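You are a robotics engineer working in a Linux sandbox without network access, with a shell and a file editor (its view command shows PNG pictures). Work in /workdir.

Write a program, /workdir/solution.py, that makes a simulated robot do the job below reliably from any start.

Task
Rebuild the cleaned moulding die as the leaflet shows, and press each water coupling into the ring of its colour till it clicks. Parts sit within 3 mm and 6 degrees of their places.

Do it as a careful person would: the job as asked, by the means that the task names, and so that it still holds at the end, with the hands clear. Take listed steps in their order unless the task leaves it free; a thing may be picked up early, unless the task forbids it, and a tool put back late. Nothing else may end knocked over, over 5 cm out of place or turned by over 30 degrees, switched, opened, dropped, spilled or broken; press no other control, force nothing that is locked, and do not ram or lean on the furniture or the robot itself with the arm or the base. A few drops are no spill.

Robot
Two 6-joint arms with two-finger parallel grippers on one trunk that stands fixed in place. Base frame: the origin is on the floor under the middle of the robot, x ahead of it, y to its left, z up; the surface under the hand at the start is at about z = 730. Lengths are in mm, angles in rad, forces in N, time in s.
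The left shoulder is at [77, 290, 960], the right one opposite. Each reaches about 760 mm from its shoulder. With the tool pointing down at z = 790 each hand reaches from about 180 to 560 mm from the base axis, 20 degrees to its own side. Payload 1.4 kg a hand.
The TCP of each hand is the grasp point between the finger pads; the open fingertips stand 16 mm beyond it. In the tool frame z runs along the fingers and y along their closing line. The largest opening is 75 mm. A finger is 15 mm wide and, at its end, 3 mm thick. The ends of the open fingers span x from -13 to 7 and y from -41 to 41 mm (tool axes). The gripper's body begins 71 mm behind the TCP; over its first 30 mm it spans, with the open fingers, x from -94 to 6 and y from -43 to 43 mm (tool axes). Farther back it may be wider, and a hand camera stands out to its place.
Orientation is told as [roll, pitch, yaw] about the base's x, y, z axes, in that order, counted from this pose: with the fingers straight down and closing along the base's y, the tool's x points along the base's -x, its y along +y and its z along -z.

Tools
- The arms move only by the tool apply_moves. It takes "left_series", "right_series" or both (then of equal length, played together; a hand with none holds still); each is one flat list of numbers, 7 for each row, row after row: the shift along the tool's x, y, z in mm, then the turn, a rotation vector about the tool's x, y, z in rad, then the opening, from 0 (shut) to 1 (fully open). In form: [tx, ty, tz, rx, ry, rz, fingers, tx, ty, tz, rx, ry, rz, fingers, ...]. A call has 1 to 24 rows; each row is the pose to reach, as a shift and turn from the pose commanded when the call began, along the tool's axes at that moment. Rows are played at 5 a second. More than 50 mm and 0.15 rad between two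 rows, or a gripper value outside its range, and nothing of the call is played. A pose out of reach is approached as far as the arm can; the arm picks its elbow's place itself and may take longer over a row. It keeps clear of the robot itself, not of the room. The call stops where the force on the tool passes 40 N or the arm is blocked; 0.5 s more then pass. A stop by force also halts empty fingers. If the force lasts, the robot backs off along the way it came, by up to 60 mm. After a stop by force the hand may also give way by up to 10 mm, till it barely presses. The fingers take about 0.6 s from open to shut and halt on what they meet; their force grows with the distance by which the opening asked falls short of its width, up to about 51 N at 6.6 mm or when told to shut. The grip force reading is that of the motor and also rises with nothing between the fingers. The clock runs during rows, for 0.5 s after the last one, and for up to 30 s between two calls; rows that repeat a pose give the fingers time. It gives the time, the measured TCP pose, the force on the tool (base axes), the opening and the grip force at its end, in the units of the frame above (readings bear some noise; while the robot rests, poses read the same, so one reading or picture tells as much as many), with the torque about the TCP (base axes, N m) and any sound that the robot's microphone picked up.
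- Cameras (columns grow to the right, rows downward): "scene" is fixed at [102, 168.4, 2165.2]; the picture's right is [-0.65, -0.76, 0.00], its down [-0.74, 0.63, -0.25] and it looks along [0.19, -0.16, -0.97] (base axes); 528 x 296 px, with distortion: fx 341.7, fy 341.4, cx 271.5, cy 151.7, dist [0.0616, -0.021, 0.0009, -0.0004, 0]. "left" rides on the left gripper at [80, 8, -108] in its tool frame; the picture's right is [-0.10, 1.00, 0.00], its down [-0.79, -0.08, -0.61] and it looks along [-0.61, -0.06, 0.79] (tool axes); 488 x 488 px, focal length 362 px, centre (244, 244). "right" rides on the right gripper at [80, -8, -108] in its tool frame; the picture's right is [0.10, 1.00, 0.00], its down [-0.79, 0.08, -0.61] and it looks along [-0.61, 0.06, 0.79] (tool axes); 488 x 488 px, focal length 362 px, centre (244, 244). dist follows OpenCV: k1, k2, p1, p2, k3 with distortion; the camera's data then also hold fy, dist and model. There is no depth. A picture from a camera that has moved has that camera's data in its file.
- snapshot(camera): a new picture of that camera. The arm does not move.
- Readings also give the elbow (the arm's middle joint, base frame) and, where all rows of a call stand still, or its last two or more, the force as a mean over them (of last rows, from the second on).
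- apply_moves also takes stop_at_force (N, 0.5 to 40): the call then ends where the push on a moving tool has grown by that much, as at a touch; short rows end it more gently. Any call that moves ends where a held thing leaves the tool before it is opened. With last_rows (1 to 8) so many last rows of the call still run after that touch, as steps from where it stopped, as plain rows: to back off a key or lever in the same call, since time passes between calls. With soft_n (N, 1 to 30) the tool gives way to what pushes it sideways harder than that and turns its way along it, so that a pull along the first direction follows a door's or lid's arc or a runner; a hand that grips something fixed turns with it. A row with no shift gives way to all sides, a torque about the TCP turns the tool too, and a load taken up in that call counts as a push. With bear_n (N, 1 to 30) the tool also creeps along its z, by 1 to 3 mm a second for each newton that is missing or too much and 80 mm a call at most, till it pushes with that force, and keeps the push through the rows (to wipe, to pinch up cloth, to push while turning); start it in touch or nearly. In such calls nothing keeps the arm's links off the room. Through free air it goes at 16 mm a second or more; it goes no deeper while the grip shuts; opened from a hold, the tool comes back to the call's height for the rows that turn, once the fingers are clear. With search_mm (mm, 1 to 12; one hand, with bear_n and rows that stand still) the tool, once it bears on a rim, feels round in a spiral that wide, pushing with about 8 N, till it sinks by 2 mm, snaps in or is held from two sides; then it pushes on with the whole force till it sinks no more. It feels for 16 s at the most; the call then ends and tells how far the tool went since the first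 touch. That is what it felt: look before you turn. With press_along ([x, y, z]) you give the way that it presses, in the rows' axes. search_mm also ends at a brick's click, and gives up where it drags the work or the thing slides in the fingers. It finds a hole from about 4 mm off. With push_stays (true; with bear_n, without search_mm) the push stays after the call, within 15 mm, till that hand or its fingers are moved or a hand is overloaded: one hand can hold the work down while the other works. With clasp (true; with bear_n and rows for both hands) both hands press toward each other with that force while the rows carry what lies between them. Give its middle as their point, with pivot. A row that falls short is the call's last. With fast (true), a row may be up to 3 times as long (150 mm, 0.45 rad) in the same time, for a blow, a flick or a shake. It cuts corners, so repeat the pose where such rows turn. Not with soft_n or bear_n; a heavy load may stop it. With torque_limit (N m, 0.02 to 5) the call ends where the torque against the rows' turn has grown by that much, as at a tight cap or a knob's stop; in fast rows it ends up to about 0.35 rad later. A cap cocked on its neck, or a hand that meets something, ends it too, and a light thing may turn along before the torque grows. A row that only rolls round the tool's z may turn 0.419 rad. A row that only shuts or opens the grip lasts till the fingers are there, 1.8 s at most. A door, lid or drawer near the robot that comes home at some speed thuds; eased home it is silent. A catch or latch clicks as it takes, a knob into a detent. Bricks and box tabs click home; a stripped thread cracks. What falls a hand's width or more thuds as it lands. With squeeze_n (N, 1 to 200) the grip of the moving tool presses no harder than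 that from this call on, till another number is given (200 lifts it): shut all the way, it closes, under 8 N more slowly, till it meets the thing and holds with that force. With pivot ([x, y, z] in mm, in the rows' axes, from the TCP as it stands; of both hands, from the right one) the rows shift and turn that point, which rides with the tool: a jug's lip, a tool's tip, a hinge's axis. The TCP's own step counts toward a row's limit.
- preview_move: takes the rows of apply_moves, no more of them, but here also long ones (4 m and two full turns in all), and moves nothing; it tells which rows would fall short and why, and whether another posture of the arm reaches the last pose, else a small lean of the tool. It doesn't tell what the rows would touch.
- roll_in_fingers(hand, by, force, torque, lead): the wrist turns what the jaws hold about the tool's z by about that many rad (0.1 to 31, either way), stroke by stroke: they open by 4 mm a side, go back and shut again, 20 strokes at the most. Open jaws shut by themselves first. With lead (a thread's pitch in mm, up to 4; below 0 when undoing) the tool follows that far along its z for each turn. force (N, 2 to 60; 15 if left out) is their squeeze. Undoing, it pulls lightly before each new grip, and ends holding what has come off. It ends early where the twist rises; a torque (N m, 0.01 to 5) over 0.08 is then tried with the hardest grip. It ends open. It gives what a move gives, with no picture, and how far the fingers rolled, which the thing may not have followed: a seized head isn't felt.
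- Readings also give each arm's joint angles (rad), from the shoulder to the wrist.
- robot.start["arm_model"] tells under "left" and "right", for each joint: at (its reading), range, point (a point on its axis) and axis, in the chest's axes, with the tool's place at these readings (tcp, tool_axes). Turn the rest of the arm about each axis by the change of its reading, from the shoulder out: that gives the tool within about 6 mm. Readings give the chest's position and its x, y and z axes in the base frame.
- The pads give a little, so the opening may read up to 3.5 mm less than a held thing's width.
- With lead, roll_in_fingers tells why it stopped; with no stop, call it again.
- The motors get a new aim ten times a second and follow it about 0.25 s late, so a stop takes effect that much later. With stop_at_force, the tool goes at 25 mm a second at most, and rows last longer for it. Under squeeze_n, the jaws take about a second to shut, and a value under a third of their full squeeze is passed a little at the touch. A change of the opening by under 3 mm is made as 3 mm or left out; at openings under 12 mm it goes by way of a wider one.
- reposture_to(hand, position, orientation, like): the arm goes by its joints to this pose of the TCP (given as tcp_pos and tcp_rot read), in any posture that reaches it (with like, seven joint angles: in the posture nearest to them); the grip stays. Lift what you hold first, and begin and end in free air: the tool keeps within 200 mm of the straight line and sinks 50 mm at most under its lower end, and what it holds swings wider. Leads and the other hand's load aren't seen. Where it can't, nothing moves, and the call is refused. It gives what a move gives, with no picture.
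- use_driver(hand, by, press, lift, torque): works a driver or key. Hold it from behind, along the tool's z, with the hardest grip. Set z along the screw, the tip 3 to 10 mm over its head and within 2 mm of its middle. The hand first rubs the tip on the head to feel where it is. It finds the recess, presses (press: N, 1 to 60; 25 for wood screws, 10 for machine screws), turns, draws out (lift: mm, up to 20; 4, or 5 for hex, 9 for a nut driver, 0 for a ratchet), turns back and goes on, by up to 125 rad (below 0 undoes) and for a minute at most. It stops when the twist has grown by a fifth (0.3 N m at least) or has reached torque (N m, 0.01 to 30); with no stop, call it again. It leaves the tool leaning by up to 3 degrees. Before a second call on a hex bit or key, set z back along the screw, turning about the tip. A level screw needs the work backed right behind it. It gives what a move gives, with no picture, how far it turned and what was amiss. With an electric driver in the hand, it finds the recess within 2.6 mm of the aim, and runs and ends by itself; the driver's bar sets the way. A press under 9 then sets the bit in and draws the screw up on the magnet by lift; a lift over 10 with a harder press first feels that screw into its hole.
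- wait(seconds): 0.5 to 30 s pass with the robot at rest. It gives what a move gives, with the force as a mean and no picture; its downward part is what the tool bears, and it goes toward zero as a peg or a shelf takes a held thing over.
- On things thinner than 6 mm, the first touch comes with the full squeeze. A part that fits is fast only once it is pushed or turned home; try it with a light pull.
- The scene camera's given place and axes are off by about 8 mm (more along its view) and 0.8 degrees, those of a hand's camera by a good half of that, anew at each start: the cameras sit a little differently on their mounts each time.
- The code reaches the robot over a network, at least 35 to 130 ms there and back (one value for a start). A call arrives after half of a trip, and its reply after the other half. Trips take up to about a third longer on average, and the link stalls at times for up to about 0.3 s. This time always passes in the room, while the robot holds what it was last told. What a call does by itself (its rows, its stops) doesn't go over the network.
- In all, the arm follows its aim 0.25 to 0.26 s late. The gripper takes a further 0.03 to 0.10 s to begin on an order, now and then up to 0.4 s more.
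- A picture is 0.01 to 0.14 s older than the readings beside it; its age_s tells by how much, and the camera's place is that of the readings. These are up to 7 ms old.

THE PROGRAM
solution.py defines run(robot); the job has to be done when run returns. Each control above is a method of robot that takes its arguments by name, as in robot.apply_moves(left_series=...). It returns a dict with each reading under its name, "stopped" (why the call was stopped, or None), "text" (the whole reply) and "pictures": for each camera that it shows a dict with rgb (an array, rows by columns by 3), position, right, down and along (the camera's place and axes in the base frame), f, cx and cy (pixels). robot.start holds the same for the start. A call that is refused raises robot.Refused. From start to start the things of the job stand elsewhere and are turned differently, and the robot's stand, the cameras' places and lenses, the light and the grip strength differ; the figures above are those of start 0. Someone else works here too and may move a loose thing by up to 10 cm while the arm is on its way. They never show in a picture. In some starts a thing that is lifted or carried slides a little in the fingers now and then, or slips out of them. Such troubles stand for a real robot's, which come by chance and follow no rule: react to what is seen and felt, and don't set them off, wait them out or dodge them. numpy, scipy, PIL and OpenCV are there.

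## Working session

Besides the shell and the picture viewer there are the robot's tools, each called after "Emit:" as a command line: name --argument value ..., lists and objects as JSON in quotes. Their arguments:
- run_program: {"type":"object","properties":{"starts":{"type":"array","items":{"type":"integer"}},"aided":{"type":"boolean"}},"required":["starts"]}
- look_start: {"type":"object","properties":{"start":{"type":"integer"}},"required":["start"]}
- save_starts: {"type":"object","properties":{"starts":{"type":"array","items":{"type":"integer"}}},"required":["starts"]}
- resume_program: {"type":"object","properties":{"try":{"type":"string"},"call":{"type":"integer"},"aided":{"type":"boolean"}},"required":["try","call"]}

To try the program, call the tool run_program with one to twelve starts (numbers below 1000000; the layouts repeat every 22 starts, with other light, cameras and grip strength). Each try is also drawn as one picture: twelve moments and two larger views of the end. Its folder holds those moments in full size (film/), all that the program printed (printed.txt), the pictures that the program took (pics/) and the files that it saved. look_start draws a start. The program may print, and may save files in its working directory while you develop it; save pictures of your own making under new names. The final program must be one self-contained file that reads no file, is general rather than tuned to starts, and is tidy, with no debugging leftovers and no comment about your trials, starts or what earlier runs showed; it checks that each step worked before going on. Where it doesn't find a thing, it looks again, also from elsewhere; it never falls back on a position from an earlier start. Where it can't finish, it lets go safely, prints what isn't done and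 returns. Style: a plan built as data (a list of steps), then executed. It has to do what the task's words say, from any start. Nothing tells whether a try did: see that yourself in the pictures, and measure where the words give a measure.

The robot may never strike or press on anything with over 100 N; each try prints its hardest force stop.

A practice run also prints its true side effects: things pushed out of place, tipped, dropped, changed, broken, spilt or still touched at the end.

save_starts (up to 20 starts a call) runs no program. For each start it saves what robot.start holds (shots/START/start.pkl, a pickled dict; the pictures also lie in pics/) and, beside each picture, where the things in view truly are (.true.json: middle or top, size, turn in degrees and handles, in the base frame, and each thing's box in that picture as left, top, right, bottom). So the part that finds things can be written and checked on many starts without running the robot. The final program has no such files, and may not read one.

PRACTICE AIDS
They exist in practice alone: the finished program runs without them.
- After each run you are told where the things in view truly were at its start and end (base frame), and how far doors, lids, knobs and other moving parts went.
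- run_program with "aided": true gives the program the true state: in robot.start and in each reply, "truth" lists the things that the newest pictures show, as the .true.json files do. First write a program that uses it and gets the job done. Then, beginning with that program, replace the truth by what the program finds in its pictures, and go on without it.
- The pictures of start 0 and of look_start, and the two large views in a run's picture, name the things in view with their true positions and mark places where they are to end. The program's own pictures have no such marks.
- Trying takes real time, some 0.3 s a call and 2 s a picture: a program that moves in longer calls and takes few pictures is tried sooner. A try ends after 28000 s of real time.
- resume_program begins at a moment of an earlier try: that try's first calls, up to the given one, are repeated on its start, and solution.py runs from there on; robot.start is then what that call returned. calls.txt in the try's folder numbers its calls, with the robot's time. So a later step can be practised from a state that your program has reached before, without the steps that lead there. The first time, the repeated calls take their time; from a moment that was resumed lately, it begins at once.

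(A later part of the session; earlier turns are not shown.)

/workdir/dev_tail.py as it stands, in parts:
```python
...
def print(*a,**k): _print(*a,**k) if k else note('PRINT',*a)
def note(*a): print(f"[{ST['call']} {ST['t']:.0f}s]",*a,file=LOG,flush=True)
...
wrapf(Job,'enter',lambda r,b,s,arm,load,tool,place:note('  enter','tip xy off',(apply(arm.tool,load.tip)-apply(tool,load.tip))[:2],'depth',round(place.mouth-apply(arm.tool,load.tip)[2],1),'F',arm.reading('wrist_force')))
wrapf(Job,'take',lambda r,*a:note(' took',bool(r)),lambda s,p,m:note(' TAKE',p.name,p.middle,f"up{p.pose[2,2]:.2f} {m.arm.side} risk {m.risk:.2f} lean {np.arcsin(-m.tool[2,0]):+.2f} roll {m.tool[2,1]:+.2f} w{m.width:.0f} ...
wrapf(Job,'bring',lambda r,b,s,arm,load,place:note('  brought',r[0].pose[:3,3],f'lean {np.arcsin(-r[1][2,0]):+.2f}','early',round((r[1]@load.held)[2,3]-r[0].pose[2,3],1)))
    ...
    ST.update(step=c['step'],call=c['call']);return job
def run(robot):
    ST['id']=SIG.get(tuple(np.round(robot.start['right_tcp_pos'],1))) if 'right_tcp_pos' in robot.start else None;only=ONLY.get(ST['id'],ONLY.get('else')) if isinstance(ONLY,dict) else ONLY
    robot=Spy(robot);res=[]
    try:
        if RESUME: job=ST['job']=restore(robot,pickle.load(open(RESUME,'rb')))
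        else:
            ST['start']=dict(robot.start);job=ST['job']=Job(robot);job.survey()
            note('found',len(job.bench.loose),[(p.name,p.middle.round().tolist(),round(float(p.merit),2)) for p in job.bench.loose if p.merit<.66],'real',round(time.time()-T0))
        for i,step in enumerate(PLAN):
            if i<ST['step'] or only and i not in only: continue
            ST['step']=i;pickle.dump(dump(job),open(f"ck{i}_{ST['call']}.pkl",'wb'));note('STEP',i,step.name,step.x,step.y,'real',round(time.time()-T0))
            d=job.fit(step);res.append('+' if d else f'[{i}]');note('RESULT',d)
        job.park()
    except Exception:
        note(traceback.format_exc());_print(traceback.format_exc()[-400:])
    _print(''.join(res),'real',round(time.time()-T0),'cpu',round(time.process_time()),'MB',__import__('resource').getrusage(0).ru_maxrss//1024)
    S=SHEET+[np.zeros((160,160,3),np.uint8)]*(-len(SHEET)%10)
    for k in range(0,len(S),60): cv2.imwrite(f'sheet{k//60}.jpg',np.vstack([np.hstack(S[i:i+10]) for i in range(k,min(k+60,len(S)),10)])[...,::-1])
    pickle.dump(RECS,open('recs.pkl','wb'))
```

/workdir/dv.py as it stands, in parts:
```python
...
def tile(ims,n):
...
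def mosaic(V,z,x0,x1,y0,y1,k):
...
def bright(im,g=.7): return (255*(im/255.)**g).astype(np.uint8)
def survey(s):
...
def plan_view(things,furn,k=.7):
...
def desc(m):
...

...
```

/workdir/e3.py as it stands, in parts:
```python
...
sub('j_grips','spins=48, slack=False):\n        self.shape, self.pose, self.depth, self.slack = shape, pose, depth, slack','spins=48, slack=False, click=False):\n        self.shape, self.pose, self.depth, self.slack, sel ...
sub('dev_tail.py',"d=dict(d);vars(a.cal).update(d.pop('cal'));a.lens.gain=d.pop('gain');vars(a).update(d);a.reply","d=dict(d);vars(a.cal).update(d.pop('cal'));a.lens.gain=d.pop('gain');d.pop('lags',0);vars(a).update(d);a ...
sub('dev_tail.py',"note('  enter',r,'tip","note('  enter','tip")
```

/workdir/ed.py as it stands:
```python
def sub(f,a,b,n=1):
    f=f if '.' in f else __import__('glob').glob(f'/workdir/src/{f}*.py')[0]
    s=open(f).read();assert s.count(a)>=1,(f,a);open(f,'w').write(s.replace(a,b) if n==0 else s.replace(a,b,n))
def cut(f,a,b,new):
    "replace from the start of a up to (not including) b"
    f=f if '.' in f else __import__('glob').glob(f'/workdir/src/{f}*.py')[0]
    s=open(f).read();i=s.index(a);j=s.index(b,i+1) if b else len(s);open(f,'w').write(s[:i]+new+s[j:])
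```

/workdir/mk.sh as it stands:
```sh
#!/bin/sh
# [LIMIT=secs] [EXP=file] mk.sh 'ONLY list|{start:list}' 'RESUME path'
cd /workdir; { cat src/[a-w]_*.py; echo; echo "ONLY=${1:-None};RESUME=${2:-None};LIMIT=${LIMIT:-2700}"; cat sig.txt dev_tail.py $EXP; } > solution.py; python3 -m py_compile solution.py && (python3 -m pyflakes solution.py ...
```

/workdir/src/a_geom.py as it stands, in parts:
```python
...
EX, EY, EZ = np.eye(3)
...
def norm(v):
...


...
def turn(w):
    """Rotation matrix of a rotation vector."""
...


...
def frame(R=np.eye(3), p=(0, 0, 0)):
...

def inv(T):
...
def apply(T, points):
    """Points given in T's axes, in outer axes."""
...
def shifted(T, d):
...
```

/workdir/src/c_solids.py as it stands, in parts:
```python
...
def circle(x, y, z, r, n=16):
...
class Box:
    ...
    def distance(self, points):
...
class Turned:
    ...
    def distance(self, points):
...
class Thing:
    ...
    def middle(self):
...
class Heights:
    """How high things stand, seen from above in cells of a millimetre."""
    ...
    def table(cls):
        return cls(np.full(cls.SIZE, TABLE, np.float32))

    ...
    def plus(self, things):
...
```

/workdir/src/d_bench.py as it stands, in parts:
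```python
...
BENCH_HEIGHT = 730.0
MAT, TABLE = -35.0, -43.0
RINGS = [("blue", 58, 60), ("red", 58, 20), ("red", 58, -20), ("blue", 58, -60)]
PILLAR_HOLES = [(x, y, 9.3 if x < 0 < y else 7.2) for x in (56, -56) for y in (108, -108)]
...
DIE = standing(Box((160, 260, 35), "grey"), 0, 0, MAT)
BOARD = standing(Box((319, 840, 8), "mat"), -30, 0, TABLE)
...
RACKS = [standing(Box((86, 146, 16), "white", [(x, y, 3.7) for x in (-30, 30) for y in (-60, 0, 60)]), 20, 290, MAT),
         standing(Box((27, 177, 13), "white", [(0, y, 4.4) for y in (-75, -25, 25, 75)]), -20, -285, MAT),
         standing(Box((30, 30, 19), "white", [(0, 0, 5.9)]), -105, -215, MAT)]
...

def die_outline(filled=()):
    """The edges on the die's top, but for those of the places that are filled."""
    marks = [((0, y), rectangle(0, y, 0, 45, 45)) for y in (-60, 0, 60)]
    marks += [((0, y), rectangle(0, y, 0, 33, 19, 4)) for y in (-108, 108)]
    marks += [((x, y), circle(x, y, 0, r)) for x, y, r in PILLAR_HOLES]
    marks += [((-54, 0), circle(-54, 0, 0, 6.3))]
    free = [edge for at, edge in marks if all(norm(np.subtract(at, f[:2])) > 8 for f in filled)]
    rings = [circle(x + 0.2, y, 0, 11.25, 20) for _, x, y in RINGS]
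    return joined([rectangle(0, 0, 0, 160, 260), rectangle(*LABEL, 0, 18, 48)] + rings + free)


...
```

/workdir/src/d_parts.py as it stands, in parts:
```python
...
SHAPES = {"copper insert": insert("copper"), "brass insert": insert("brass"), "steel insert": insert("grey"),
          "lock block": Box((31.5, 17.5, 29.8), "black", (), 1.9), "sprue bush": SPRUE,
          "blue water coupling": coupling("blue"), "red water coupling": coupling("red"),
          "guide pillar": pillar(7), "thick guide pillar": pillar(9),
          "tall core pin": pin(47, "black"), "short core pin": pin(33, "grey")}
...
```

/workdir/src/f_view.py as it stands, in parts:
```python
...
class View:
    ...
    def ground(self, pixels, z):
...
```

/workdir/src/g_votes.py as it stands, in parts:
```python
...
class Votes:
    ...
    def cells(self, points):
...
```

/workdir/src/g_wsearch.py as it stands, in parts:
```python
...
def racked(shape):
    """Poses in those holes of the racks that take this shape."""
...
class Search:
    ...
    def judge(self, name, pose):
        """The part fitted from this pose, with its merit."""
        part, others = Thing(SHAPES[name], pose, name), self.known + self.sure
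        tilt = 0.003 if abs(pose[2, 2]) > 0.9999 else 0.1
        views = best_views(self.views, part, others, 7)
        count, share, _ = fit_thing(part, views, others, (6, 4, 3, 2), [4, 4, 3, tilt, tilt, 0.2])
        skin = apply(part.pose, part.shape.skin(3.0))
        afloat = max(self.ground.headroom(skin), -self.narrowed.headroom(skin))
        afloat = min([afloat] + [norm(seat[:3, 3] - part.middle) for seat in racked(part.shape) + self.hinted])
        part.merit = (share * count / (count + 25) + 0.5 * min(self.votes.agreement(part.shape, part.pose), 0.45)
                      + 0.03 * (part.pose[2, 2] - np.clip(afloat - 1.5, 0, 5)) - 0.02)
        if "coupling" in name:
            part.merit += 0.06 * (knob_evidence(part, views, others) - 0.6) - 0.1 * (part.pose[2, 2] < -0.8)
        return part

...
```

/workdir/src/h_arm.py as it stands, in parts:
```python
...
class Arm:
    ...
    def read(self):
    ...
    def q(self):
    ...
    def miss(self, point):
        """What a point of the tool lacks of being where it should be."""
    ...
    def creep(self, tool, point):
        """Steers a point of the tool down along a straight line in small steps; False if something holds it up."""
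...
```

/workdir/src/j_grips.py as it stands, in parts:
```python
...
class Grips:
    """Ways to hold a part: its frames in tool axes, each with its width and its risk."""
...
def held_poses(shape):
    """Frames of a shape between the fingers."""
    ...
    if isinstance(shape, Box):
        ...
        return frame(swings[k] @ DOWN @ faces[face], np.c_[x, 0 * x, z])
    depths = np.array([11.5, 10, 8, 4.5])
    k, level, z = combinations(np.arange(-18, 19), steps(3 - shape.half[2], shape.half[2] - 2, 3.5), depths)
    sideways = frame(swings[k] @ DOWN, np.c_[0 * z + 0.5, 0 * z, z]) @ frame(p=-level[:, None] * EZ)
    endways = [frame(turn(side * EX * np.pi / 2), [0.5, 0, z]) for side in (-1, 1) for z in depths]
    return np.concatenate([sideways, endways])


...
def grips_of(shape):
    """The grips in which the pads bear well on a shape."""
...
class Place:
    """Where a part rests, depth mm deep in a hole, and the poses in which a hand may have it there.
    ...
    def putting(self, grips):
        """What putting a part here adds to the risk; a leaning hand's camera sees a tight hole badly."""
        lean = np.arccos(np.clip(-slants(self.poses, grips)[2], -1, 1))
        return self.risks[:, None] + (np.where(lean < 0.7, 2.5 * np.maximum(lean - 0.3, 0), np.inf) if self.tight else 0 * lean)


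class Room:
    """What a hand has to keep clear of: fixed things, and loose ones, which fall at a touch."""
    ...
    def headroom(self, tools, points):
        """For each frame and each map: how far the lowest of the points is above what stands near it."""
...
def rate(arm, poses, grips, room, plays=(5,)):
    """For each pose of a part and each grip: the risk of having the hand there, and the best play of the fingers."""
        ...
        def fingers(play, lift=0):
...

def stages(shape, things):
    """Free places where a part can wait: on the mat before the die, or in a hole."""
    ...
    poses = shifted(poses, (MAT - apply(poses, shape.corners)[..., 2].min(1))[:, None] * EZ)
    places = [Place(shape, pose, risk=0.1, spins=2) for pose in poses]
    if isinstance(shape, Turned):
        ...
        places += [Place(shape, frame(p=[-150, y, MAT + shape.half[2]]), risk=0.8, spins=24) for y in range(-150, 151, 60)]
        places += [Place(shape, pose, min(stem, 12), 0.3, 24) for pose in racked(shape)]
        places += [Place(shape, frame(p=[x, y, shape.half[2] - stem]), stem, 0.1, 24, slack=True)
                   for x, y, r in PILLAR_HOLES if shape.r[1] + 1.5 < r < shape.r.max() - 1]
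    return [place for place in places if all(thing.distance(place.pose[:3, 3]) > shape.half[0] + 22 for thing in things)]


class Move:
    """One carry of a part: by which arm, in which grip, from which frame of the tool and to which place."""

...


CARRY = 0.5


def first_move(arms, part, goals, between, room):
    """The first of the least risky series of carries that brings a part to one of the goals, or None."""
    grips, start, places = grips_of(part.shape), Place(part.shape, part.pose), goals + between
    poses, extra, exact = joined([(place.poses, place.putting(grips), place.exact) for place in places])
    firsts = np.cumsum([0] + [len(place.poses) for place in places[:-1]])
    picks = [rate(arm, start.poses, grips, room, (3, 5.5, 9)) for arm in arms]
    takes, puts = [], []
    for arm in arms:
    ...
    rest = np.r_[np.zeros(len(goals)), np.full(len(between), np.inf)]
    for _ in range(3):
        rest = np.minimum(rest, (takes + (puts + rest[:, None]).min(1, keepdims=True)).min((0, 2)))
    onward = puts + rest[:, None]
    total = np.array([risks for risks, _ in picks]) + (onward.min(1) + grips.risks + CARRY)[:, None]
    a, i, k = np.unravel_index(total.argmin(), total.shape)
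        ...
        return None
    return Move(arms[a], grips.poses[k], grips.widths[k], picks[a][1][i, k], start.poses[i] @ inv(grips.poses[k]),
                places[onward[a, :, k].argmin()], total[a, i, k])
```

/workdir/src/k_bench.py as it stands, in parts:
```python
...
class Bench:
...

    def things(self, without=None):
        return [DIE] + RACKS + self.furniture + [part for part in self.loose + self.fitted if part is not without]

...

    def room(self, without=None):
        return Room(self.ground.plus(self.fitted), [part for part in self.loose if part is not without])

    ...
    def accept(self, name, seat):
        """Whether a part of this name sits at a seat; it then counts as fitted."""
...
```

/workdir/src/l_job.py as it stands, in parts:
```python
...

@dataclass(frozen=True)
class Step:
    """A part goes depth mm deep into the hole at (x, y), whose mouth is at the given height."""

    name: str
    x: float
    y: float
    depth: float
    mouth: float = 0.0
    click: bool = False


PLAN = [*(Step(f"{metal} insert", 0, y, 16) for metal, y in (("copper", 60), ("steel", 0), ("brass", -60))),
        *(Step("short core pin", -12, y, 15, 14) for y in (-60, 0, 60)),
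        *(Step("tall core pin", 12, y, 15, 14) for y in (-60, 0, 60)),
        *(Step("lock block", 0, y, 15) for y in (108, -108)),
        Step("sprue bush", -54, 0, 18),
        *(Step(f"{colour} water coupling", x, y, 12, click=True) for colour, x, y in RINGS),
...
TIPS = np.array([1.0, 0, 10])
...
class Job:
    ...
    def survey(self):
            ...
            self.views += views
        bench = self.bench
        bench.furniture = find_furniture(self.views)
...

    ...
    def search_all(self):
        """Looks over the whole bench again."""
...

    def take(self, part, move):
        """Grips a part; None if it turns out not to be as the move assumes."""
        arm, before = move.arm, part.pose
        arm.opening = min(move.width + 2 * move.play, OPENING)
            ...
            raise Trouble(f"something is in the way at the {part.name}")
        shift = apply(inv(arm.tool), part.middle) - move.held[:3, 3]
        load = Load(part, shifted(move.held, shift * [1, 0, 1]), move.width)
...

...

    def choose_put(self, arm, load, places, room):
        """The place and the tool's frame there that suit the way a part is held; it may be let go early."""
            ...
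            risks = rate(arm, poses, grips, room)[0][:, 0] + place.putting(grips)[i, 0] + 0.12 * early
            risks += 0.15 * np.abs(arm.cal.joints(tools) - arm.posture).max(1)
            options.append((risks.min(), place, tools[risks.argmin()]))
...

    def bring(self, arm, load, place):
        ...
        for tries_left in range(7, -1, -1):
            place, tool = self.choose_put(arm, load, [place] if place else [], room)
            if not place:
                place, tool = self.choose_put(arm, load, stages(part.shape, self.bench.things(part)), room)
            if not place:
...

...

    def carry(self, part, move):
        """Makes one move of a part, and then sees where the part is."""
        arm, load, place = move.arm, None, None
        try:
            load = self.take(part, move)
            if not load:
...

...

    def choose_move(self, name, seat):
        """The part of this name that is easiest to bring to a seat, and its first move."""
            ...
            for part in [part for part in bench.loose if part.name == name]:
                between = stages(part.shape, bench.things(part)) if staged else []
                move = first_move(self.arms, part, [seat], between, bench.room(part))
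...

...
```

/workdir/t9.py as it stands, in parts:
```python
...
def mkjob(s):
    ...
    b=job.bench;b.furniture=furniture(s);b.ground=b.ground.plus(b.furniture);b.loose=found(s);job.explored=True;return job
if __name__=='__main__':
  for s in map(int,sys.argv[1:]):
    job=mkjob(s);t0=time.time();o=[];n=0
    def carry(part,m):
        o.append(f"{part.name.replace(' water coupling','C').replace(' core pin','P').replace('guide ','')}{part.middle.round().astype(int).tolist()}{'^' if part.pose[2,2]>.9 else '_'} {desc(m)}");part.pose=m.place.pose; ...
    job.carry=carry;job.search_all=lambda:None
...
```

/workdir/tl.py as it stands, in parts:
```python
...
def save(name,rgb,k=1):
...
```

```bash
cd /workdir; cut -c1-260 o1 o2
```

```text
== 0 [-379. -269.  186.] []
12 blue water coupling FAIL [([35.0, -221.0, -26.0], -0.0), ([148.0, -249.0, -34.0], -0.09)] []
13 red water coupling FAIL [([25.0, -405.0, -26.0], 0.02), ([104.0, -245.0, -26.0], 0.05)] []
14 red water coupling FAIL [([104.0, -245.0, -26.0], 0.05)] []
15 blue water coupling FAIL [([148.0, -249.0, -34.0], -0.09)] []
  carries 16 53s
== 1 [-368. -267.  185.] []
12 blue water coupling FAIL [([107.0, -159.0, -27.0], -0.01), ([123.0, -78.0, -27.0], 0.01)] []
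13 red water coupling FAIL [([106.0, -369.0, -26.0], 0.01), ([34.0, -168.0, -27.0], -0.01)] []
14 red water coupling FAIL [([34.0, -168.0, -27.0], -0.01)] []
15 blue water coupling FAIL [([123.0, -78.0, -27.0], 0.01)] []
  carries 16 56s
== 2 [-319. -320.  182.] []
12 blue water coupling FAIL [([126.0, -218.0, -27.0], 0.02), ([116.0, -263.0, -26.0], 0.0)] []
13 red water coupling FAIL [([24.0, -413.0, -27.0], 0.01), ([113.0, -140.0, -27.0], -0.01)] []
14 red water coupling FAIL [([113.0, -140.0, -27.0], -0.01)] []
15 blue water coupling FAIL [([116.0, -263.0, -26.0], 0.0)] []
  carries 17 47s
== 3 [-368. -218.  186.] []
8 tallP[157, 295, -37]_ l r5.04 lean+0.24 roll+0.00 w12+9 ->[-165, -30, -29]_ | tallP[-165, -30, -29]_ r r3.34 lean-0.52 roll+0.00 w12+9 ->[-150, 90, -12]^ | tallP[-150, 90, -12]^ r r0.73 lean+0.13 roll+0.00 w12+9 ->[12, 60, 22]^
12 blue water coupling FAIL [([37.0, -173.0, -26.0], -0.01), ([146.0, -206.0, -35.0], -0.07)] []
14 red water coupling FAIL [([129.0, -430.0, -35.0], -0.01)] []
15 blue water coupling FAIL [([146.0, -206.0, -35.0], -0.07)] []
  carries 22 99s
== 4 [-416. -372.  187.] []
5 short core pin FAIL [([154.0, 377.0, -38.0], 0.0)] []
13 red water coupling FAIL [([61.0, -168.0, -27.0], -0.0), ([23.0, -407.0, -26.0], 0.01)] []
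14 red water coupling FAIL [([23.0, -407.0, -26.0], 0.01)] []
15 blue water coupling FAIL [([111.0, -333.0, -27.0], -0.02)] []
  carries 19 146s
== 5 [-320. -264.  181.] []
12 blue water coupling FAIL [([9.0, -266.0, -26.0], 0.02), ([140.0, -67.0, -33.0], -0.23)] []
13 red water coupling FAIL [([127.0, -413.0, -27.0], -0.01), ([153.0, -282.0, -35.0], 0.0)] []
14 red water coupling FAIL [([153.0, -282.0, -35.0], 0.0)] []
15 blue water coupling FAIL [([140.0, -67.0, -33.0], -0.23)] []
  carries 17 51s
== 6 [-317. -316.  186.] []
8 tallP[159, 107, -37]_ l r5.13 lean+0.10 roll+0.00 w12+9 ->[-125, 150, -29]_ | tallP[-125, 150, -29]_ l r3.41 lean-0.52 roll+0.00 w12+9 ->[-150, 30, -12]^ | tallP[-150, 30, -12]^ l r0.69 lean-0.00 roll+0.00 w12+9 ->[12, 60, 22]^
12 blue water coupling FAIL [([4.0, -226.0, -27.0], 0.01), ([149.0, -140.0, -34.0], -0.09)] []
13 red water coupling FAIL [([105.0, -257.0, -26.0], 0.01), ([126.0, -365.0, -27.0], -0.02)] []
14 red water coupling FAIL [([126.0, -365.0, -27.0], -0.02)] []
15 blue water coupling FAIL [([149.0, -140.0, -34.0], -0.09)] []
  carries 21 85s
== 10 [-417. -366.  187.] []
5 short core pin FAIL [([-211.0, 370.0, -36.0], 0.02)] []
12 blue water coupling FAIL [([102.0, -285.0, -26.0], -0.02), ([112.0, -101.0, -27.0], 0.02)] []
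13 red water coupling FAIL [([139.0, -302.0, -30.0], -0.46), ([-178.0, -434.0, -32.0], 0.19)] []
14 red water coupling FAIL [([-178.0, -434.0, -32.0], 0.19)] []
15 blue water coupling FAIL [([112.0, -101.0, -27.0], 0.02)] []
  carries 17 135s
== 11 [-364. -372.  188.] []
12 blue water coupling FAIL [([114.0, -67.0, -26.0], -0.02), ([149.0, -310.0, -35.0], -0.05)] []
13 red water coupling FAIL [([11.0, -338.0, -26.0], 0.04), ([114.0, -261.0, -27.0], 0.04)] []
14 red water coupling FAIL [([114.0, -261.0, -27.0], 0.04)] []
15 blue water coupling FAIL [([149.0, -310.0, -35.0], -0.05)] []
  carries 17 96s
== 12 [-420. -269.  182.] []
12 blue water coupling FAIL [([9.0, -294.0, -27.0], 0.01), ([67.0, -176.0, -28.0], -0.05)] []
13 red water coupling FAIL [([127.0, -360.0, -27.0], 0.02), ([127.0, -235.0, -26.0], -0.0)] []
14 red water coupling FAIL [([127.0, -235.0, -26.0], -0.0)] []
15 blue water coupling FAIL [([67.0, -176.0, -28.0], -0.05)] []
  carries 17 106s
== 13 [-367. -367.  187.] []
12 blue water coupling FAIL [([89.0, -153.0, -28.0], -0.04), ([88.0, -258.0, -27.0], -0.02)] []
13 red water coupling FAIL [([-4.0, -411.0, -26.0], 0.01), ([119.0, -216.0, -27.0], 0.03)] []
14 red water coupling FAIL [([119.0, -216.0, -27.0], 0.03)] []
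15 blue water coupling FAIL [([88.0, -258.0, -27.0], -0.02)] []
  carries 17 86s
== 14 [-369. -371.  185.] []
12 blue water coupling FAIL [([198.0, -133.0, -35.0], -0.04), ([9.0, -176.0, -27.0], -0.02)] []
13 red water coupling FAIL [([120.0, -152.0, -27.0], -0.01), ([99.0, -394.0, -27.0], -0.01)] []
14 red water coupling FAIL [([99.0, -394.0, -27.0], -0.01)] []
15 blue water coupling FAIL [([9.0, -176.0, -27.0], -0.02)] []
  carries 19 115s
```

```bash
cd /workdir; kill -- -$(cat /tmp/bash_jobs.1000/347e122680eb/pid); cat > t10.py <<'E'
exec(open('t9.py').read().split("if __name__")[0])
job=mkjob(1);b=job.bench
for i in range(12):
    st=PLAN[i];p=[p for p in b.loose if p.name==st.name][0];p.pose=job.seat(st).pose;b.accept(st.name,job.seat(st))
part=[p for p in b.loose if 'blue' in p.name][0];room=b.room(part);G=grips_of(part.shape);print(len(G.poses))
seat=job.seat(PLAN[12]);S=stages(part.shape,b.things(part));print(len(S),[(s.pose[:3,3].tolist(),s.depth,s.slack) for s in S if s.pose[2,2]>.9])
for a in job.arms:
    for pl in [seat]+[s for s in S if s.pose[2,2]>.9]:
        r=rate(a,pl.poses,G,room)[0];q=r+pl.putting(G)
        print(a.side,pl.pose[:3,3],np.isfinite(r).any(0).sum(),np.isfinite(q).any(0).sum(),q.min().round(2))
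    r=rate(a,Place(part.shape,part.pose).poses,G,room,(3,5.5,9))[0];print('pick',np.isfinite(r).any(0).sum(),r.min())
E
python3 t10.py
```

```text
1299
294 [([-150.0, -150.0, -16.0], 0.0, False), ([-150.0, -90.0, -16.0], 0.0, False), ([-150.0, -30.0, -16.0], 0.0, False), ([-150.0, 30.0, -16.0], 0.0, False), ([-150.0, 90.0, -16.0], 0.0, False), ([-150.0, 150.0, -16.0], 0.0, False)]
left [58. 60.  7.] 189 149 0.11
left [-150. -150.  -16.] 269 269 0.93
left [-150.  -90.  -16.] 286 286 0.89
left [-150.  -30.  -16.] 299 299 0.89
left [-150.   30.  -16.] 339 339 0.89
left [-150.   90.  -16.] 349 349 0.89
left [-150.  150.  -16.] 349 349 0.89
pick 0 inf
right [58. 60.  7.] 128 89 0.17
right [-150. -150.  -16.] 348 348 0.89
right [-150.  -90.  -16.] 348 348 0.89
right [-150.  -30.  -16.] 348 348 0.89
right [-150.   30.  -16.] 337 337 0.89
right [-150.   90.  -16.] 297 297 0.89
right [-150.  150.  -16.] 298 298 0.89
pick 135 0.08347067210537491
```

```bash
cd /workdir; cat > e4.py <<'E'
from ed import *
cut('k_bench','    def things(self','    def room(','''    def parts(self, without=None):
        return [part for part in self.loose + self.fitted if part is not without]

    def things(self, without=None):
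        return [DIE] + RACKS + self.furniture + self.parts(without)

    def heights(self, without=None):
        return self.ground.plus(self.parts(without))

''')
sub('l_job','stages(part.shape, self.bench.things(part))','stages(part.shape, self.bench.parts(part))')
sub('l_job','stages(part.shape, bench.things(part))','stages(part.shape, bench.parts(part))')
sub('j_grips','def stages(shape, things)','def stages(shape, parts)')
sub('j_grips','all(thing.distance(place.pose[:3, 3]) > shape.half[0] + 22 for thing in things)','all(part.distance(place.pose[:3, 3]) > shape.half[0] + 22 for part in parts)')
E
python3 e4.py; cat > prof2.py <<'E'
exec(open('t9.py').read().split("if __name__")[0])
job=mkjob(1);b=job.bench
for i in range(12):
    st=PLAN[i];p=[p for p in b.loose if p.name==st.name][0];p.pose=job.seat(st).pose;b.accept(st.name,job.seat(st))
import cProfile,pstats
grips_of(SHAPES[PLAN[12].name])
pr=cProfile.Profile();pr.enable();p,m=job.choose_move(PLAN[12].name,job.seat(PLAN[12]));pr.disable();print(desc(m))
pstats.Stats(pr).sort_stats('cumtime').print_stats(16)
E
ulimit -v 2500000; export OMP_NUM_THREADS=1; python3 prof2.py | cut -c1-150
```

```text
r r3.48 lean+0.40 roll+0.00 w17+9 ->[-165, 90, -27]_
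         3318383 function calls in 16.040 seconds

   Ordered by: cumulative time
   List reduced from 187 to 16 due to restriction <16>

   ncalls  tottime  percall  cumtime  percall filename:lineno(function)
        1    0.002    0.002   16.039   16.039 /workdir/src/l_job.py:335(choose_move)
        4    0.030    0.007   14.651    3.663 /workdir/src/j_grips.py:171(first_move)
       16    0.459    0.029   14.461    0.904 /workdir/src/j_grips.py:110(rate)
     2400    0.166    0.000    7.652    0.003 /workdir/src/h_arm.py:222(can_reach)
     5184    1.925    0.000    4.692    0.001 /workdir/src/j_grips.py:87(headroom)
     3600    0.178    0.000    3.484    0.001 /workdir/src/b_arm.py:120(margin)
     8718    1.375    0.000    2.780    0.000 /workdir/src/b_arm.py:52(inverse)
     3036    1.081    0.000    2.631    0.001 /workdir/src/b_arm.py:30(links)
     1518    0.057    0.000    2.252    0.001 /workdir/src/b_arm.py:114(joints)
     1392    0.076    0.000    2.208    0.002 /workdir/src/j_grips.py:122(fingers)
     5184    1.798    0.000    1.798    0.000 {method 'take' of 'numpy.ndarray' objects}
     1518    0.158    0.000    1.729    0.001 /workdir/src/b_arm.py:72(weight_torques)
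    54154    1.313    0.000    1.313    0.000 {method 'reduce' of 'numpy.ufunc' objects}
     1518    0.005    0.000    1.310    0.001 /workdir/src/b_arm.py:40(forward)
    44117    1.160    0.000    1.247    0.000 /workdir/src/a_geom.py:67(apply)
     3918    0.375    0.000    1.155    0.000 /workdir/src/h_arm.py:22(trunk_room)
```

```bash
cd /workdir; ulimit -v 2500000; export OMP_NUM_THREADS=1; (timeout 560 python3 t9.py 4 7 15 > o1 2>&1 &  timeout 560 python3 t9.py 10 17 0 > o2 2>&1; wait); cut -c1-330 o1 o2
```

```text
== 4 [-416. -372.  187.] []
5 short core pin FAIL [([154.0, 377.0, -38.0], 0.0)] []
  carries 28 198s
== 7 [-419. -322.  182.] []
5 shortP[-118, 474, -37]_ l r5.23 lean-0.04 roll+0.00 w12+9 ->[-165, -90, -29]_ | shortP[-165, -90, -29]_ r r4.04 lean-0.52 roll+0.00 w12+9 ->[-150, 150, -18]^ | shortP[-150, 150, -18]^ l r0.82 lean-0.00 roll+0.00 w12+9 ->[-12, 60, 16]^
14 red water coupling FAIL [([150.0, -170.0, -36.0], -0.13)] []
15 blueC[161, -308, -34]_ r r6.10 lean+0.39 roll-0.13 w17+6 ->[-125, -150, -27]_ | blueC[-125, -150, -27]_ r r2.43 lean-0.52 roll+0.00 w17+9 ->[-56, -108, 7]^ | blueC[-56, -108, 7]^ r r1.04 lean-0.26 roll+0.00 w17+9 ->[58, -60, 7]^
  carries 30 227s
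== 15 [-425. -272.  180.] []
8 tallP[94, 338, -28]_ l r4.87 lean+0.13 roll+0.00 w12+9 ->[-165, 150, -29]_ | tallP[-165, 150, -29]_ l r3.42 lean-0.52 roll+0.00 w12+9 ->[-150, -30, -12]^ | tallP[-150, -30, -12]^ l r0.75 lean+0.26 roll+0.00 w12+9 ->[12, 60, 22]^
14 redC[128, -279, -27]_ r r5.94 lean+0.26 roll+0.13 w17+6 ->[-165, -150, -27]_ | redC[-165, -150, -27]_ r r2.30 lean-0.52 roll+0.00 w17+9 ->[-56, -108, 7]^ | redC[-56, -108, 7]^ r r0.91 lean-0.26 roll+0.00 w17+9 ->[58, -20, 7]^
15 blue water coupling FAIL [([4.0, -316.0, -27.0], -0.04)] []
  carries 26 121s
== 10 [-417. -366.  187.] []
5 short core pin FAIL [([-211.0, 370.0, -36.0], 0.02)] []
15 blue water coupling FAIL [([112.0, -101.0, -27.0], 0.02)] []
  carries 27 201s
== 17 [-368. -219.  183.] []
5 short core pin FAIL [([150.0, 111.0, -37.0], 0.02)] []
14 red water coupling FAIL [([42.0, -445.0, -34.0], -0.0)] []
  carries 25 117s
== 0 [-379. -269.  186.] []
  carries 27 93s
```

```bash
cd /workdir; cat > t11.py <<'E'
exec(open('t9.py').read().split("if __name__")[0])
ims=[]
for s,c in ((4,(154,377)),(7,(150,-170)),(15,(4,-316)),(10,(-211,370)),(10,(112,-101)),(17,(150,111)),(17,(42,-445))):
    job=mkjob(s);im=plan_view(job.bench.loose,job.bench.furniture,1)
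    # im rows: x from 280 down; cols y from 540 down
    r,k=int(279-c[0]),int(539-c[1]);im=np.pad(im,((100,100),(100,100),(0,0)))[r:r+200,k:k+200].copy();im=cv2.resize(im,None,fx=1.5,fy=1.5)
    cv2.circle(im,(150,150),30,(255,255,0));cv2.putText(im,f'{s} {c}',(3,14),0,.5,(255,255,0));ims.append(im)
    p=min(job.bench.loose,key=lambda p:norm(p.middle[:2]-c));G=grips_of(p.shape);P=Place(p.shape,p.pose).poses;b=job.bench
    o=[]
    for nm,room in (('all',b.room(p)),('noloose',Room(b.ground,[])),('nofurn',Room(Heights.table().plus([BOARD,DIE]+RACKS),[])),('bare',Room(Heights.table().plus([BOARD]),[]))):
        o.append((nm,[round(float((rate(a,P,G,room,(3,5.5,9))[0]+G.risks).min()),2) for a in job.arms]))
    print(s,p.name,p.middle.round(),o,flush=True)
save('blk',tile(ims,4))
E
ulimit -v 2500000; export OMP_NUM_THREADS=1; python3 t11.py
```

```text
4 short core pin [154. 377. -38.] [('all', [inf, inf]), ('noloose', [inf, inf]), ('nofurn', [inf, inf]), ('bare', [inf, inf])]
7 red water coupling [ 150. -170.  -36.] [('all', [inf, inf]), ('noloose', [inf, 0.64]), ('nofurn', [inf, 0.64]), ('bare', [inf, 0.64])]
15 blue water coupling [   4. -316.  -27.] [('all', [inf, 1.26]), ('noloose', [inf, 1.01]), ('nofurn', [inf, 1.01]), ('bare', [inf, 0.15])]
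10 short core pin [-211.  370.  -36.] [('all', [0.29, inf]), ('noloose', [0.29, inf]), ('nofurn', [0.29, inf]), ('bare', [0.29, inf])]
10 blue water coupling [ 112. -101.  -27.] [('all', [inf, inf]), ('noloose', [inf, 0.85]), ('nofurn', [inf, 0.85]), ('bare', [0.63, 0.54])]
17 short core pin [150. 111. -37.] [('all', [inf, inf]), ('noloose', [inf, inf]), ('nofurn', [inf, inf]), ('bare', [inf, inf])]
17 red water coupling [  42. -445.  -34.] [('all', [inf, 0.57]), ('noloose', [inf, 0.46]), ('nofurn', [inf, 0.2]), ('bare', [inf, 0.2])]
```

View /workdir/v/blk.png

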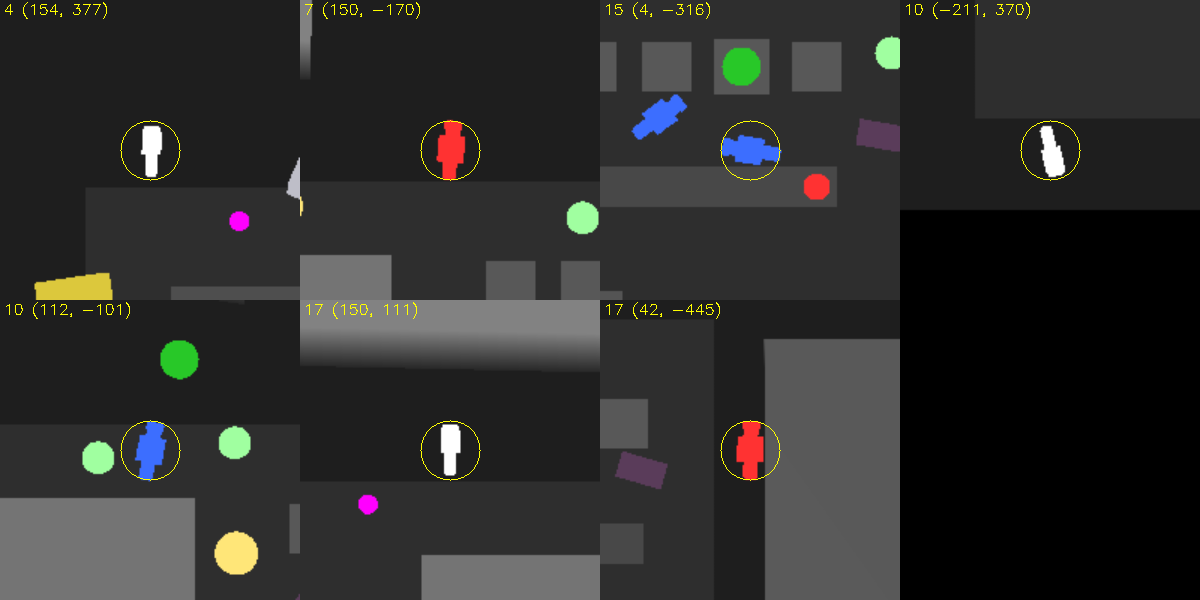

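```bash
cd /workdir; cat > t12.py <<'E'
exec(open('t9.py').read().split("if __name__")[0])
for s,c in ((15,(4,-316)),(10,(-211,370)),(17,(42,-445))):
    job=mkjob(s);p=min(job.bench.loose,key=lambda p:norm(p.middle[:2]-c));G=grips_of(p.shape);P=Place(p.shape,p.pose).poses;b=job.bench;room=b.room(p)
    a=job.arms[int(c[1]<0)];r=rate(a,P,G,room,(3,5.5,9))[0]+G.risks;ks=np.flatnonzero(np.isfinite(r).any(0));print(s,len(ks))
    S=stages(p.shape,b.parts(p));poses=np.concatenate([x.poses for x in S]);g=Grips(G.poses[ks],G.widths[ks],G.risks[ks]);q=rate(a,poses,g,room)[0]
    for n in np.argsort(r[:,ks].min(0))[:5]:
        k=ks[n];T=P[r[:,k].argmin()]@inv(G.poses[k]);print('  ',round(r[:,k].min(),2),'w',G.widths[k].round(),'lean',np.arcsin(-T[2,0]).round(2),'roll',T[2,1].round(2),G.poses[k][:3,3].round(1),G.poses[k][:3,2].round(2),'put',q[:,n].min())
E
ulimit -v 2500000; export OMP_NUM_THREADS=1; python3 t12.py
```

```text
15 1
   1.26 w 38.0 lean 0.39 roll -0.04 [ 0.5  0.  11.5] [0. 1. 0.] put inf
10 38
   0.29 w 12.0 lean -0.15 roll 0.0 [-3.5  0.  11. ] [0.99 0.   0.13] put 0.24776678807686264
   0.29 w 12.0 lean -0.15 roll 0.0 [-6.9  0.  10.5] [0.99 0.   0.13] put 0.24776692477431042
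   0.32 w 12.0 lean -0.28 roll 0.0 [-6.7  0.   9.6] [0.97 0.   0.26] put 0.37372469532497854
   0.35 w 12.0 lean -0.28 roll 0.0 [-10.1   0.    8.7] [0.97 0.   0.26] put 0.37372457948146215
   0.35 w 12.0 lean -0.28 roll 0.0 [-3.4  0.  10.5] [0.97 0.   0.26] put 0.37372482261742523
17 3
   0.57 w 38.0 lean -0.0 roll 0.0 [ 0.5  0.  10. ] [ 0. -1.  0.] put inf
   0.59 w 38.0 lean -0.0 roll 0.0 [ 0.5  0.  11.5] [ 0. -1.  0.] put inf
   0.63 w 38.0 lean -0.0 roll 0.0 [0.5 0.  8. ] [ 0. -1.  0.] put inf
```

```bash
cd /workdir; cat > t13.py <<'E'
exec(open('dv.py').read())
ims=[]
for s in (2,3,10,7):
    S,V=survey(s);im,n=mosaic(V,TABLE,-330,-150,-560,560,1);im=bright(im).copy()
    for x in (-200,-230,-260): im[-150-x,::6]=(255,0,0)
    ims.append(im)
save('edge',np.vstack(ims))
E
ulimit -v 2500000; export OMP_NUM_THREADS=1; python3 t13.py
```

```text
(no output)
```

View /workdir/v/edge.png

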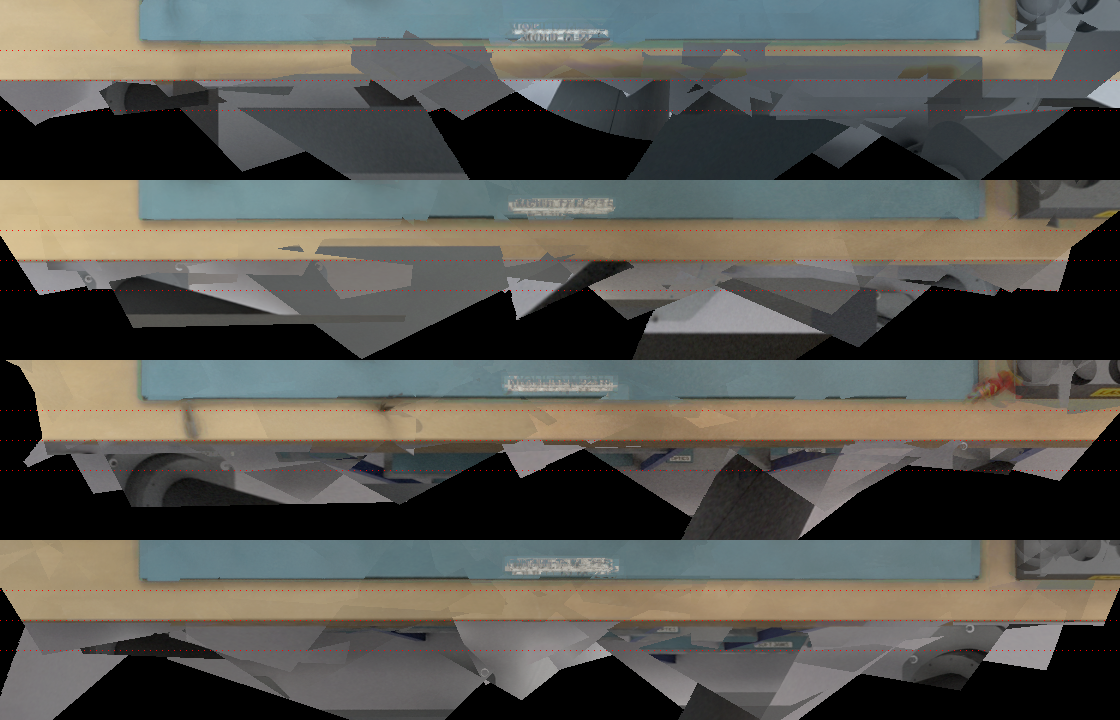

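```bash
cd /workdir; cat > e5.py <<'E'
from ed import *
sub('j_grips','depths = np.array([11.5, 10, 8, 4.5])','depths = np.array([13.2, 11.5, 10, 7.5, 4.5])')
sub('j_grips','frame(turn(side * EX * np.pi / 2), [0.5, 0, z])','frame(turn(side * EX * np.pi / 2) @ turn(EZ * np.pi / 2), [0.5, 0, z])')
sub('j_grips','''        return self.risks[:, None] + (np.where(lean < 0.7, 2.5 * np.maximum(lean - 0.3, 0), np.inf) if self.tight else 0 * lean)''',
'''        blind = np.where(lean < 0.7, 0, np.inf if self.click else 1.5)
        return self.risks[:, None] + self.tight * (2.5 * np.maximum(lean - 0.3, 0) + blind)''')
sub('c_solids','''        return cls(np.full(cls.SIZE, TABLE, np.float32))''','''        cells = np.full(cls.SIZE, TABLE, np.float32)
        cells[:TABLE_FRONT - 6 - cls.CORNER[0]] -= 20
        return cls(cells)''')
sub('d_bench','MAT, TABLE = -35.0, -43.0\n','MAT, TABLE, TABLE_FRONT = -35.0, -43.0, -230\n')
sub('j_grips','places = [Place(shape, pose, risk=0.1, spins=2) for pose in poses]','places = [Place(shape, pose, risk=0.1 if pose[0, 3] > -150 else 0.2, spins=2) for pose in poses]')
sub('j_grips','''def first_move(''','''def picks_of(arms, part, room):
    """For each arm, pose and grip: the risk of picking a part, and the best play of the fingers."""
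    grips, poses = grips_of(part.shape), Place(part.shape, part.pose).poses
    risks, plays = zip(*[rate(arm, poses, grips, room, (3, 5.5, 9)) for arm in arms])
    return np.array(risks) + grips.risks, np.array(plays)


def first_move(''')
cut('j_grips','    grips, start, places = grips_of','    poses, extra','''    grips, places, (picks, plays) = grips_of(part.shape), goals + between, picks_of(arms, part, room)
    if np.isinf(picks.min()):
        return None
''')
sub('j_grips','''    picks = [rate(arm, start.poses, grips, room, (3, 5.5, 9)) for arm in arms]
''','')
sub('j_grips','total = np.array([risks for risks, _ in picks]) + (onward.min(1) + grips.risks + CARRY)[:, None]','total = picks + onward.min(1)[:, None] + CARRY')
cut('j_grips','    return Move(arms[a]',None,'''    tool = Place(part.shape, part.pose).poses[i] @ inv(grips.poses[k])
    return Move(part, arms[a], grips.poses[k], grips.widths[k], plays[a, i, k], tool, places[onward[a, :, k].argmin()],
                total[a, i, k])
''')
cut('j_grips','class Move:','CARRY = 0.5','''@dataclass
class Move:
    """One carry of a part: by which arm, in which grip, from which frame of the tool and to which place."""

    part: Thing
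    arm: Arm
    held: np.ndarray
    width: float
    play: float
    tool: np.ndarray
    place: Place
    risk: float


''')
sub('k_bench','''    def room(self, without=None):
        return Room(self.ground.plus(self.fitted), [part for part in self.loose if part is not without])''','''    def room(self, *without):
        return Room(self.ground.plus(self.fitted), [part for part in self.loose if part not in without])''')
cut('l_job','    def choose_move(self','def run(','''    def choose_move(self, parts, seat):
        """The first move of whichever part is easiest to bring to a seat, or None."""
        bench, moves = self.bench, []
        for staged in (False, True):
            for part in parts:
                between = stages(part.shape, bench.parts(part)) if staged else []
                moves.append(first_move(self.arms, part, [seat], between, bench.room(part)))
            if any(move and move.risk < 1.7 for move in moves):
                break
        return min(filter(None, moves), key=lambda move: move.risk, default=None)

    def make_room(self, part):
        """A move that puts aside a neighbour which makes picking a part risky, or None."""
        def risk(*without):
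            return min(picks_of(self.arms, part, bench.room(part, *without))[0].min(), 9.0)

        bench, now = self.bench, None
        near = [other for other in bench.loose if other is not part and norm(other.middle - part.middle) < 150]
        now = risk()
        if now < 1.5 or now < risk(*near) + 1.2:
            return None
        for other in sorted(near, key=lambda other: risk(other) + norm(other.middle - part.middle) / 200):
            places = [place for place in stages(other.shape, bench.parts(other))
                      if not place.slack and norm(place.pose[:3, 3] - part.middle) > 120
                      and place.pose[2, 2] > other.pose[2, 2] - 0.5]
            move = first_move(self.arms, other, places, [], bench.room(other)) if places else None
            if move and move.risk < now + 0.5:
                return move
        return None

    def next_move(self, name, seat):
        """What to do next to get a part of this name to a seat; one that is on the die already comes first."""
        parts = [part for part in self.bench.loose if part.name == name]
        on_die = [part for part in parts if DIE.distance(part.middle * [1, 1, 0]) < 1]
        move = self.choose_move(on_die, seat) or self.choose_move([part for part in parts if part not in on_die], seat)
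        asides = (self.make_room(part) for part in ([move.part] if move else parts))
        return next(filter(None, asides), move)

    def fit(self, step):
        """Carries out one step; whether its part is seen in its place."""
        bench, seat, searches = self.bench, self.seat(step), 0
        for arm in self.arms:
            arm.refused.clear()
        for _ in range(18):
            move, self.fast = self.next_move(step.name, seat), False
            if move:
                self.carry(move)
            elif searches < 2:
                searches += 1
                self.search_all()
            else:
                break
            if (self.fast or not step.click) and bench.accept(step.name, seat):
                return True
        return False


''')
sub('l_job','bench, now = self.bench, None','bench = self.bench')
sub('l_job','''def carry(self, part, move):''','''def carry(self, move):''')
sub('l_job','''        arm, load, place = move.arm, None, None
        try:
            load = self.take(part, move)''','''        part, arm, load, place = move.part, move.arm, None, None
        try:
            load = self.take(move)''')
sub('l_job','def take(self, part, move):','def take(self, move):')
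sub('l_job','arm, before = move.arm, part.pose','part, arm, before = move.part, move.arm, move.part.pose')
sub('l_job','''        shift = apply(inv(arm.tool), part.middle)''','''        for _ in range(3):
            if arm.miss(TIPS)[2] < -0.8:
                arm.creep(tool, TIPS)
        shift = apply(inv(arm.tool), part.middle)''')
sub('l_job','''def choose_put(self, arm, load, places, room):''','''def choose_put(self, arm, load, places, room, inertia):''')
sub('l_job','risks += 0.15 * np.abs','risks += inertia * np.abs')
sub('l_job','[place] if place else [], room)','[place] if place else [], room, 1.5 if looked else 0.15)')
sub('l_job','self.bench.parts(part)), room)','self.bench.parts(part)), room, 0.15)')
sub('g_wsearch','''        afloat = max(self.ground.headroom(skin), -self.narrowed.headroom(skin))
        afloat = min([afloat] + [norm(seat[:3, 3] - part.middle) for seat in racked(part.shape) + self.hinted])
''','''        above, sunk = max(self.ground.headroom(skin), 0), max(-self.narrowed.headroom(skin), 0)
        afloat = min([above + sunk] + [norm(seat[:3, 3] - part.middle) for seat in racked(part.shape) + self.hinted])
        if above + sunk < 2:
            part.pose = shifted(part.pose, (sunk - above) * EZ)
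''')
sub('dev_tail.py',"lambda s,p,m:note(' TAKE',p.name,p.middle,f\"up{p.pose[2,2]:.2f}","lambda s,m:note(' TAKE',m.part.name,m.part.middle,f\"up{m.part.pose[2,2]:.2f}")
sub('t9.py','def carry(part,m):\n','def carry(m):\n        part=m.part\n')
E
python3 e5.py; grep -n "Heights.table\|full_like" src/*.py | cut -c1-160; ulimit -v 2500000; export OMP_NUM_THREADS=1; (timeout 570 python3 t9.py 4 7 15 > o1 2>&1 &  timeout 570 python3 t9.py 10 17 > o2 2>&1; wait); cut -c1-400 o1 o2
```

```text
src/g_wsearch.py:93:        self.ground = Heights.table().plus([BOARD] + known)
src/j_grips.py:85:        maps = fixed, Heights(np.full_like(fixed.cells, 3 * TABLE)).plus(loose)
src/k_bench.py:10:        self.ground = Heights.table().plus([BOARD, DIE] + RACKS)
== 4 [-416. -372.  187.] []
5 shortP[154, 377, -38]_ l r7.27 lean+0.53 roll+0.00 w12+9 ->[-125, 90, -29]_ | shortP[-125, 90, -29]_ l r4.86 lean-0.52 roll+0.00 w12+9 ->[-12, 60, 16]^
  carries 30 233s
== 7 [-419. -322.  182.] []
5 shortP[-118, 474, -37]_ l r5.23 lean+0.00 roll+0.04 w33+9 ->[-165, -90, -29]_ | shortP[-165, -90, -29]_ r r4.04 lean-0.52 roll+0.00 w12+9 ->[-150, 150, -18]^ | shortP[-150, 150, -18]^ l r0.82 lean-0.00 roll+0.00 w12+9 ->[-12, 60, 16]^
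  carries 35 285s
== 10 [-417. -366.  187.] []
5 shortP[-211, 370, -36]_ l r6.08 lean-0.15 roll+0.00 w12+9 ->[-125, 90, -29]_ | shortP[-125, 90, -29]_ l r4.89 lean-0.52 roll+0.00 w12+9 ->[-12, 60, 16]^
  carries 32 218s
== 17 [-368. -219.  183.] []
5 shortP[150, 111, -37]_ l r6.80 lean+0.41 roll+0.00 w7+9 ->[-125, 150, -29]_ | shortP[-125, 150, -29]_ l r4.86 lean-0.52 roll+0.00 w12+9 ->[-12, 60, 16]^
  carries 30 163s
```

```bash
cd /workdir; cat > e6.py <<'E'
from ed import *
sub('j_grips','''        places += [Place(shape, pose, min(stem''','''        places += [Place(shape, frame(p=[-56, y, shape.half[2]]), risk=1.3, spins=24) for y in (-54, 54)]
        places += [Place(shape, pose, min(stem''')
sub('d_bench','''def die_outline(''','''def over_die(point):
    return DIE.distance(point * [1, 1, 0]) < 1


def die_outline(''')
sub('l_job','DIE.distance(part.middle * [1, 1, 0]) < 1','over_die(part.middle)')
sub('l_job','if not place.slack and norm(place','if not over_die(place.pose[:3, 3]) and norm(place')
sub('l_job','''        bench = self.bench
        near = [other''','''        bench = self.bench
        near = [other''')
E
python3 e6.py
LIMIT=4500 ./mk.sh None
```

```text
(no output)
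```

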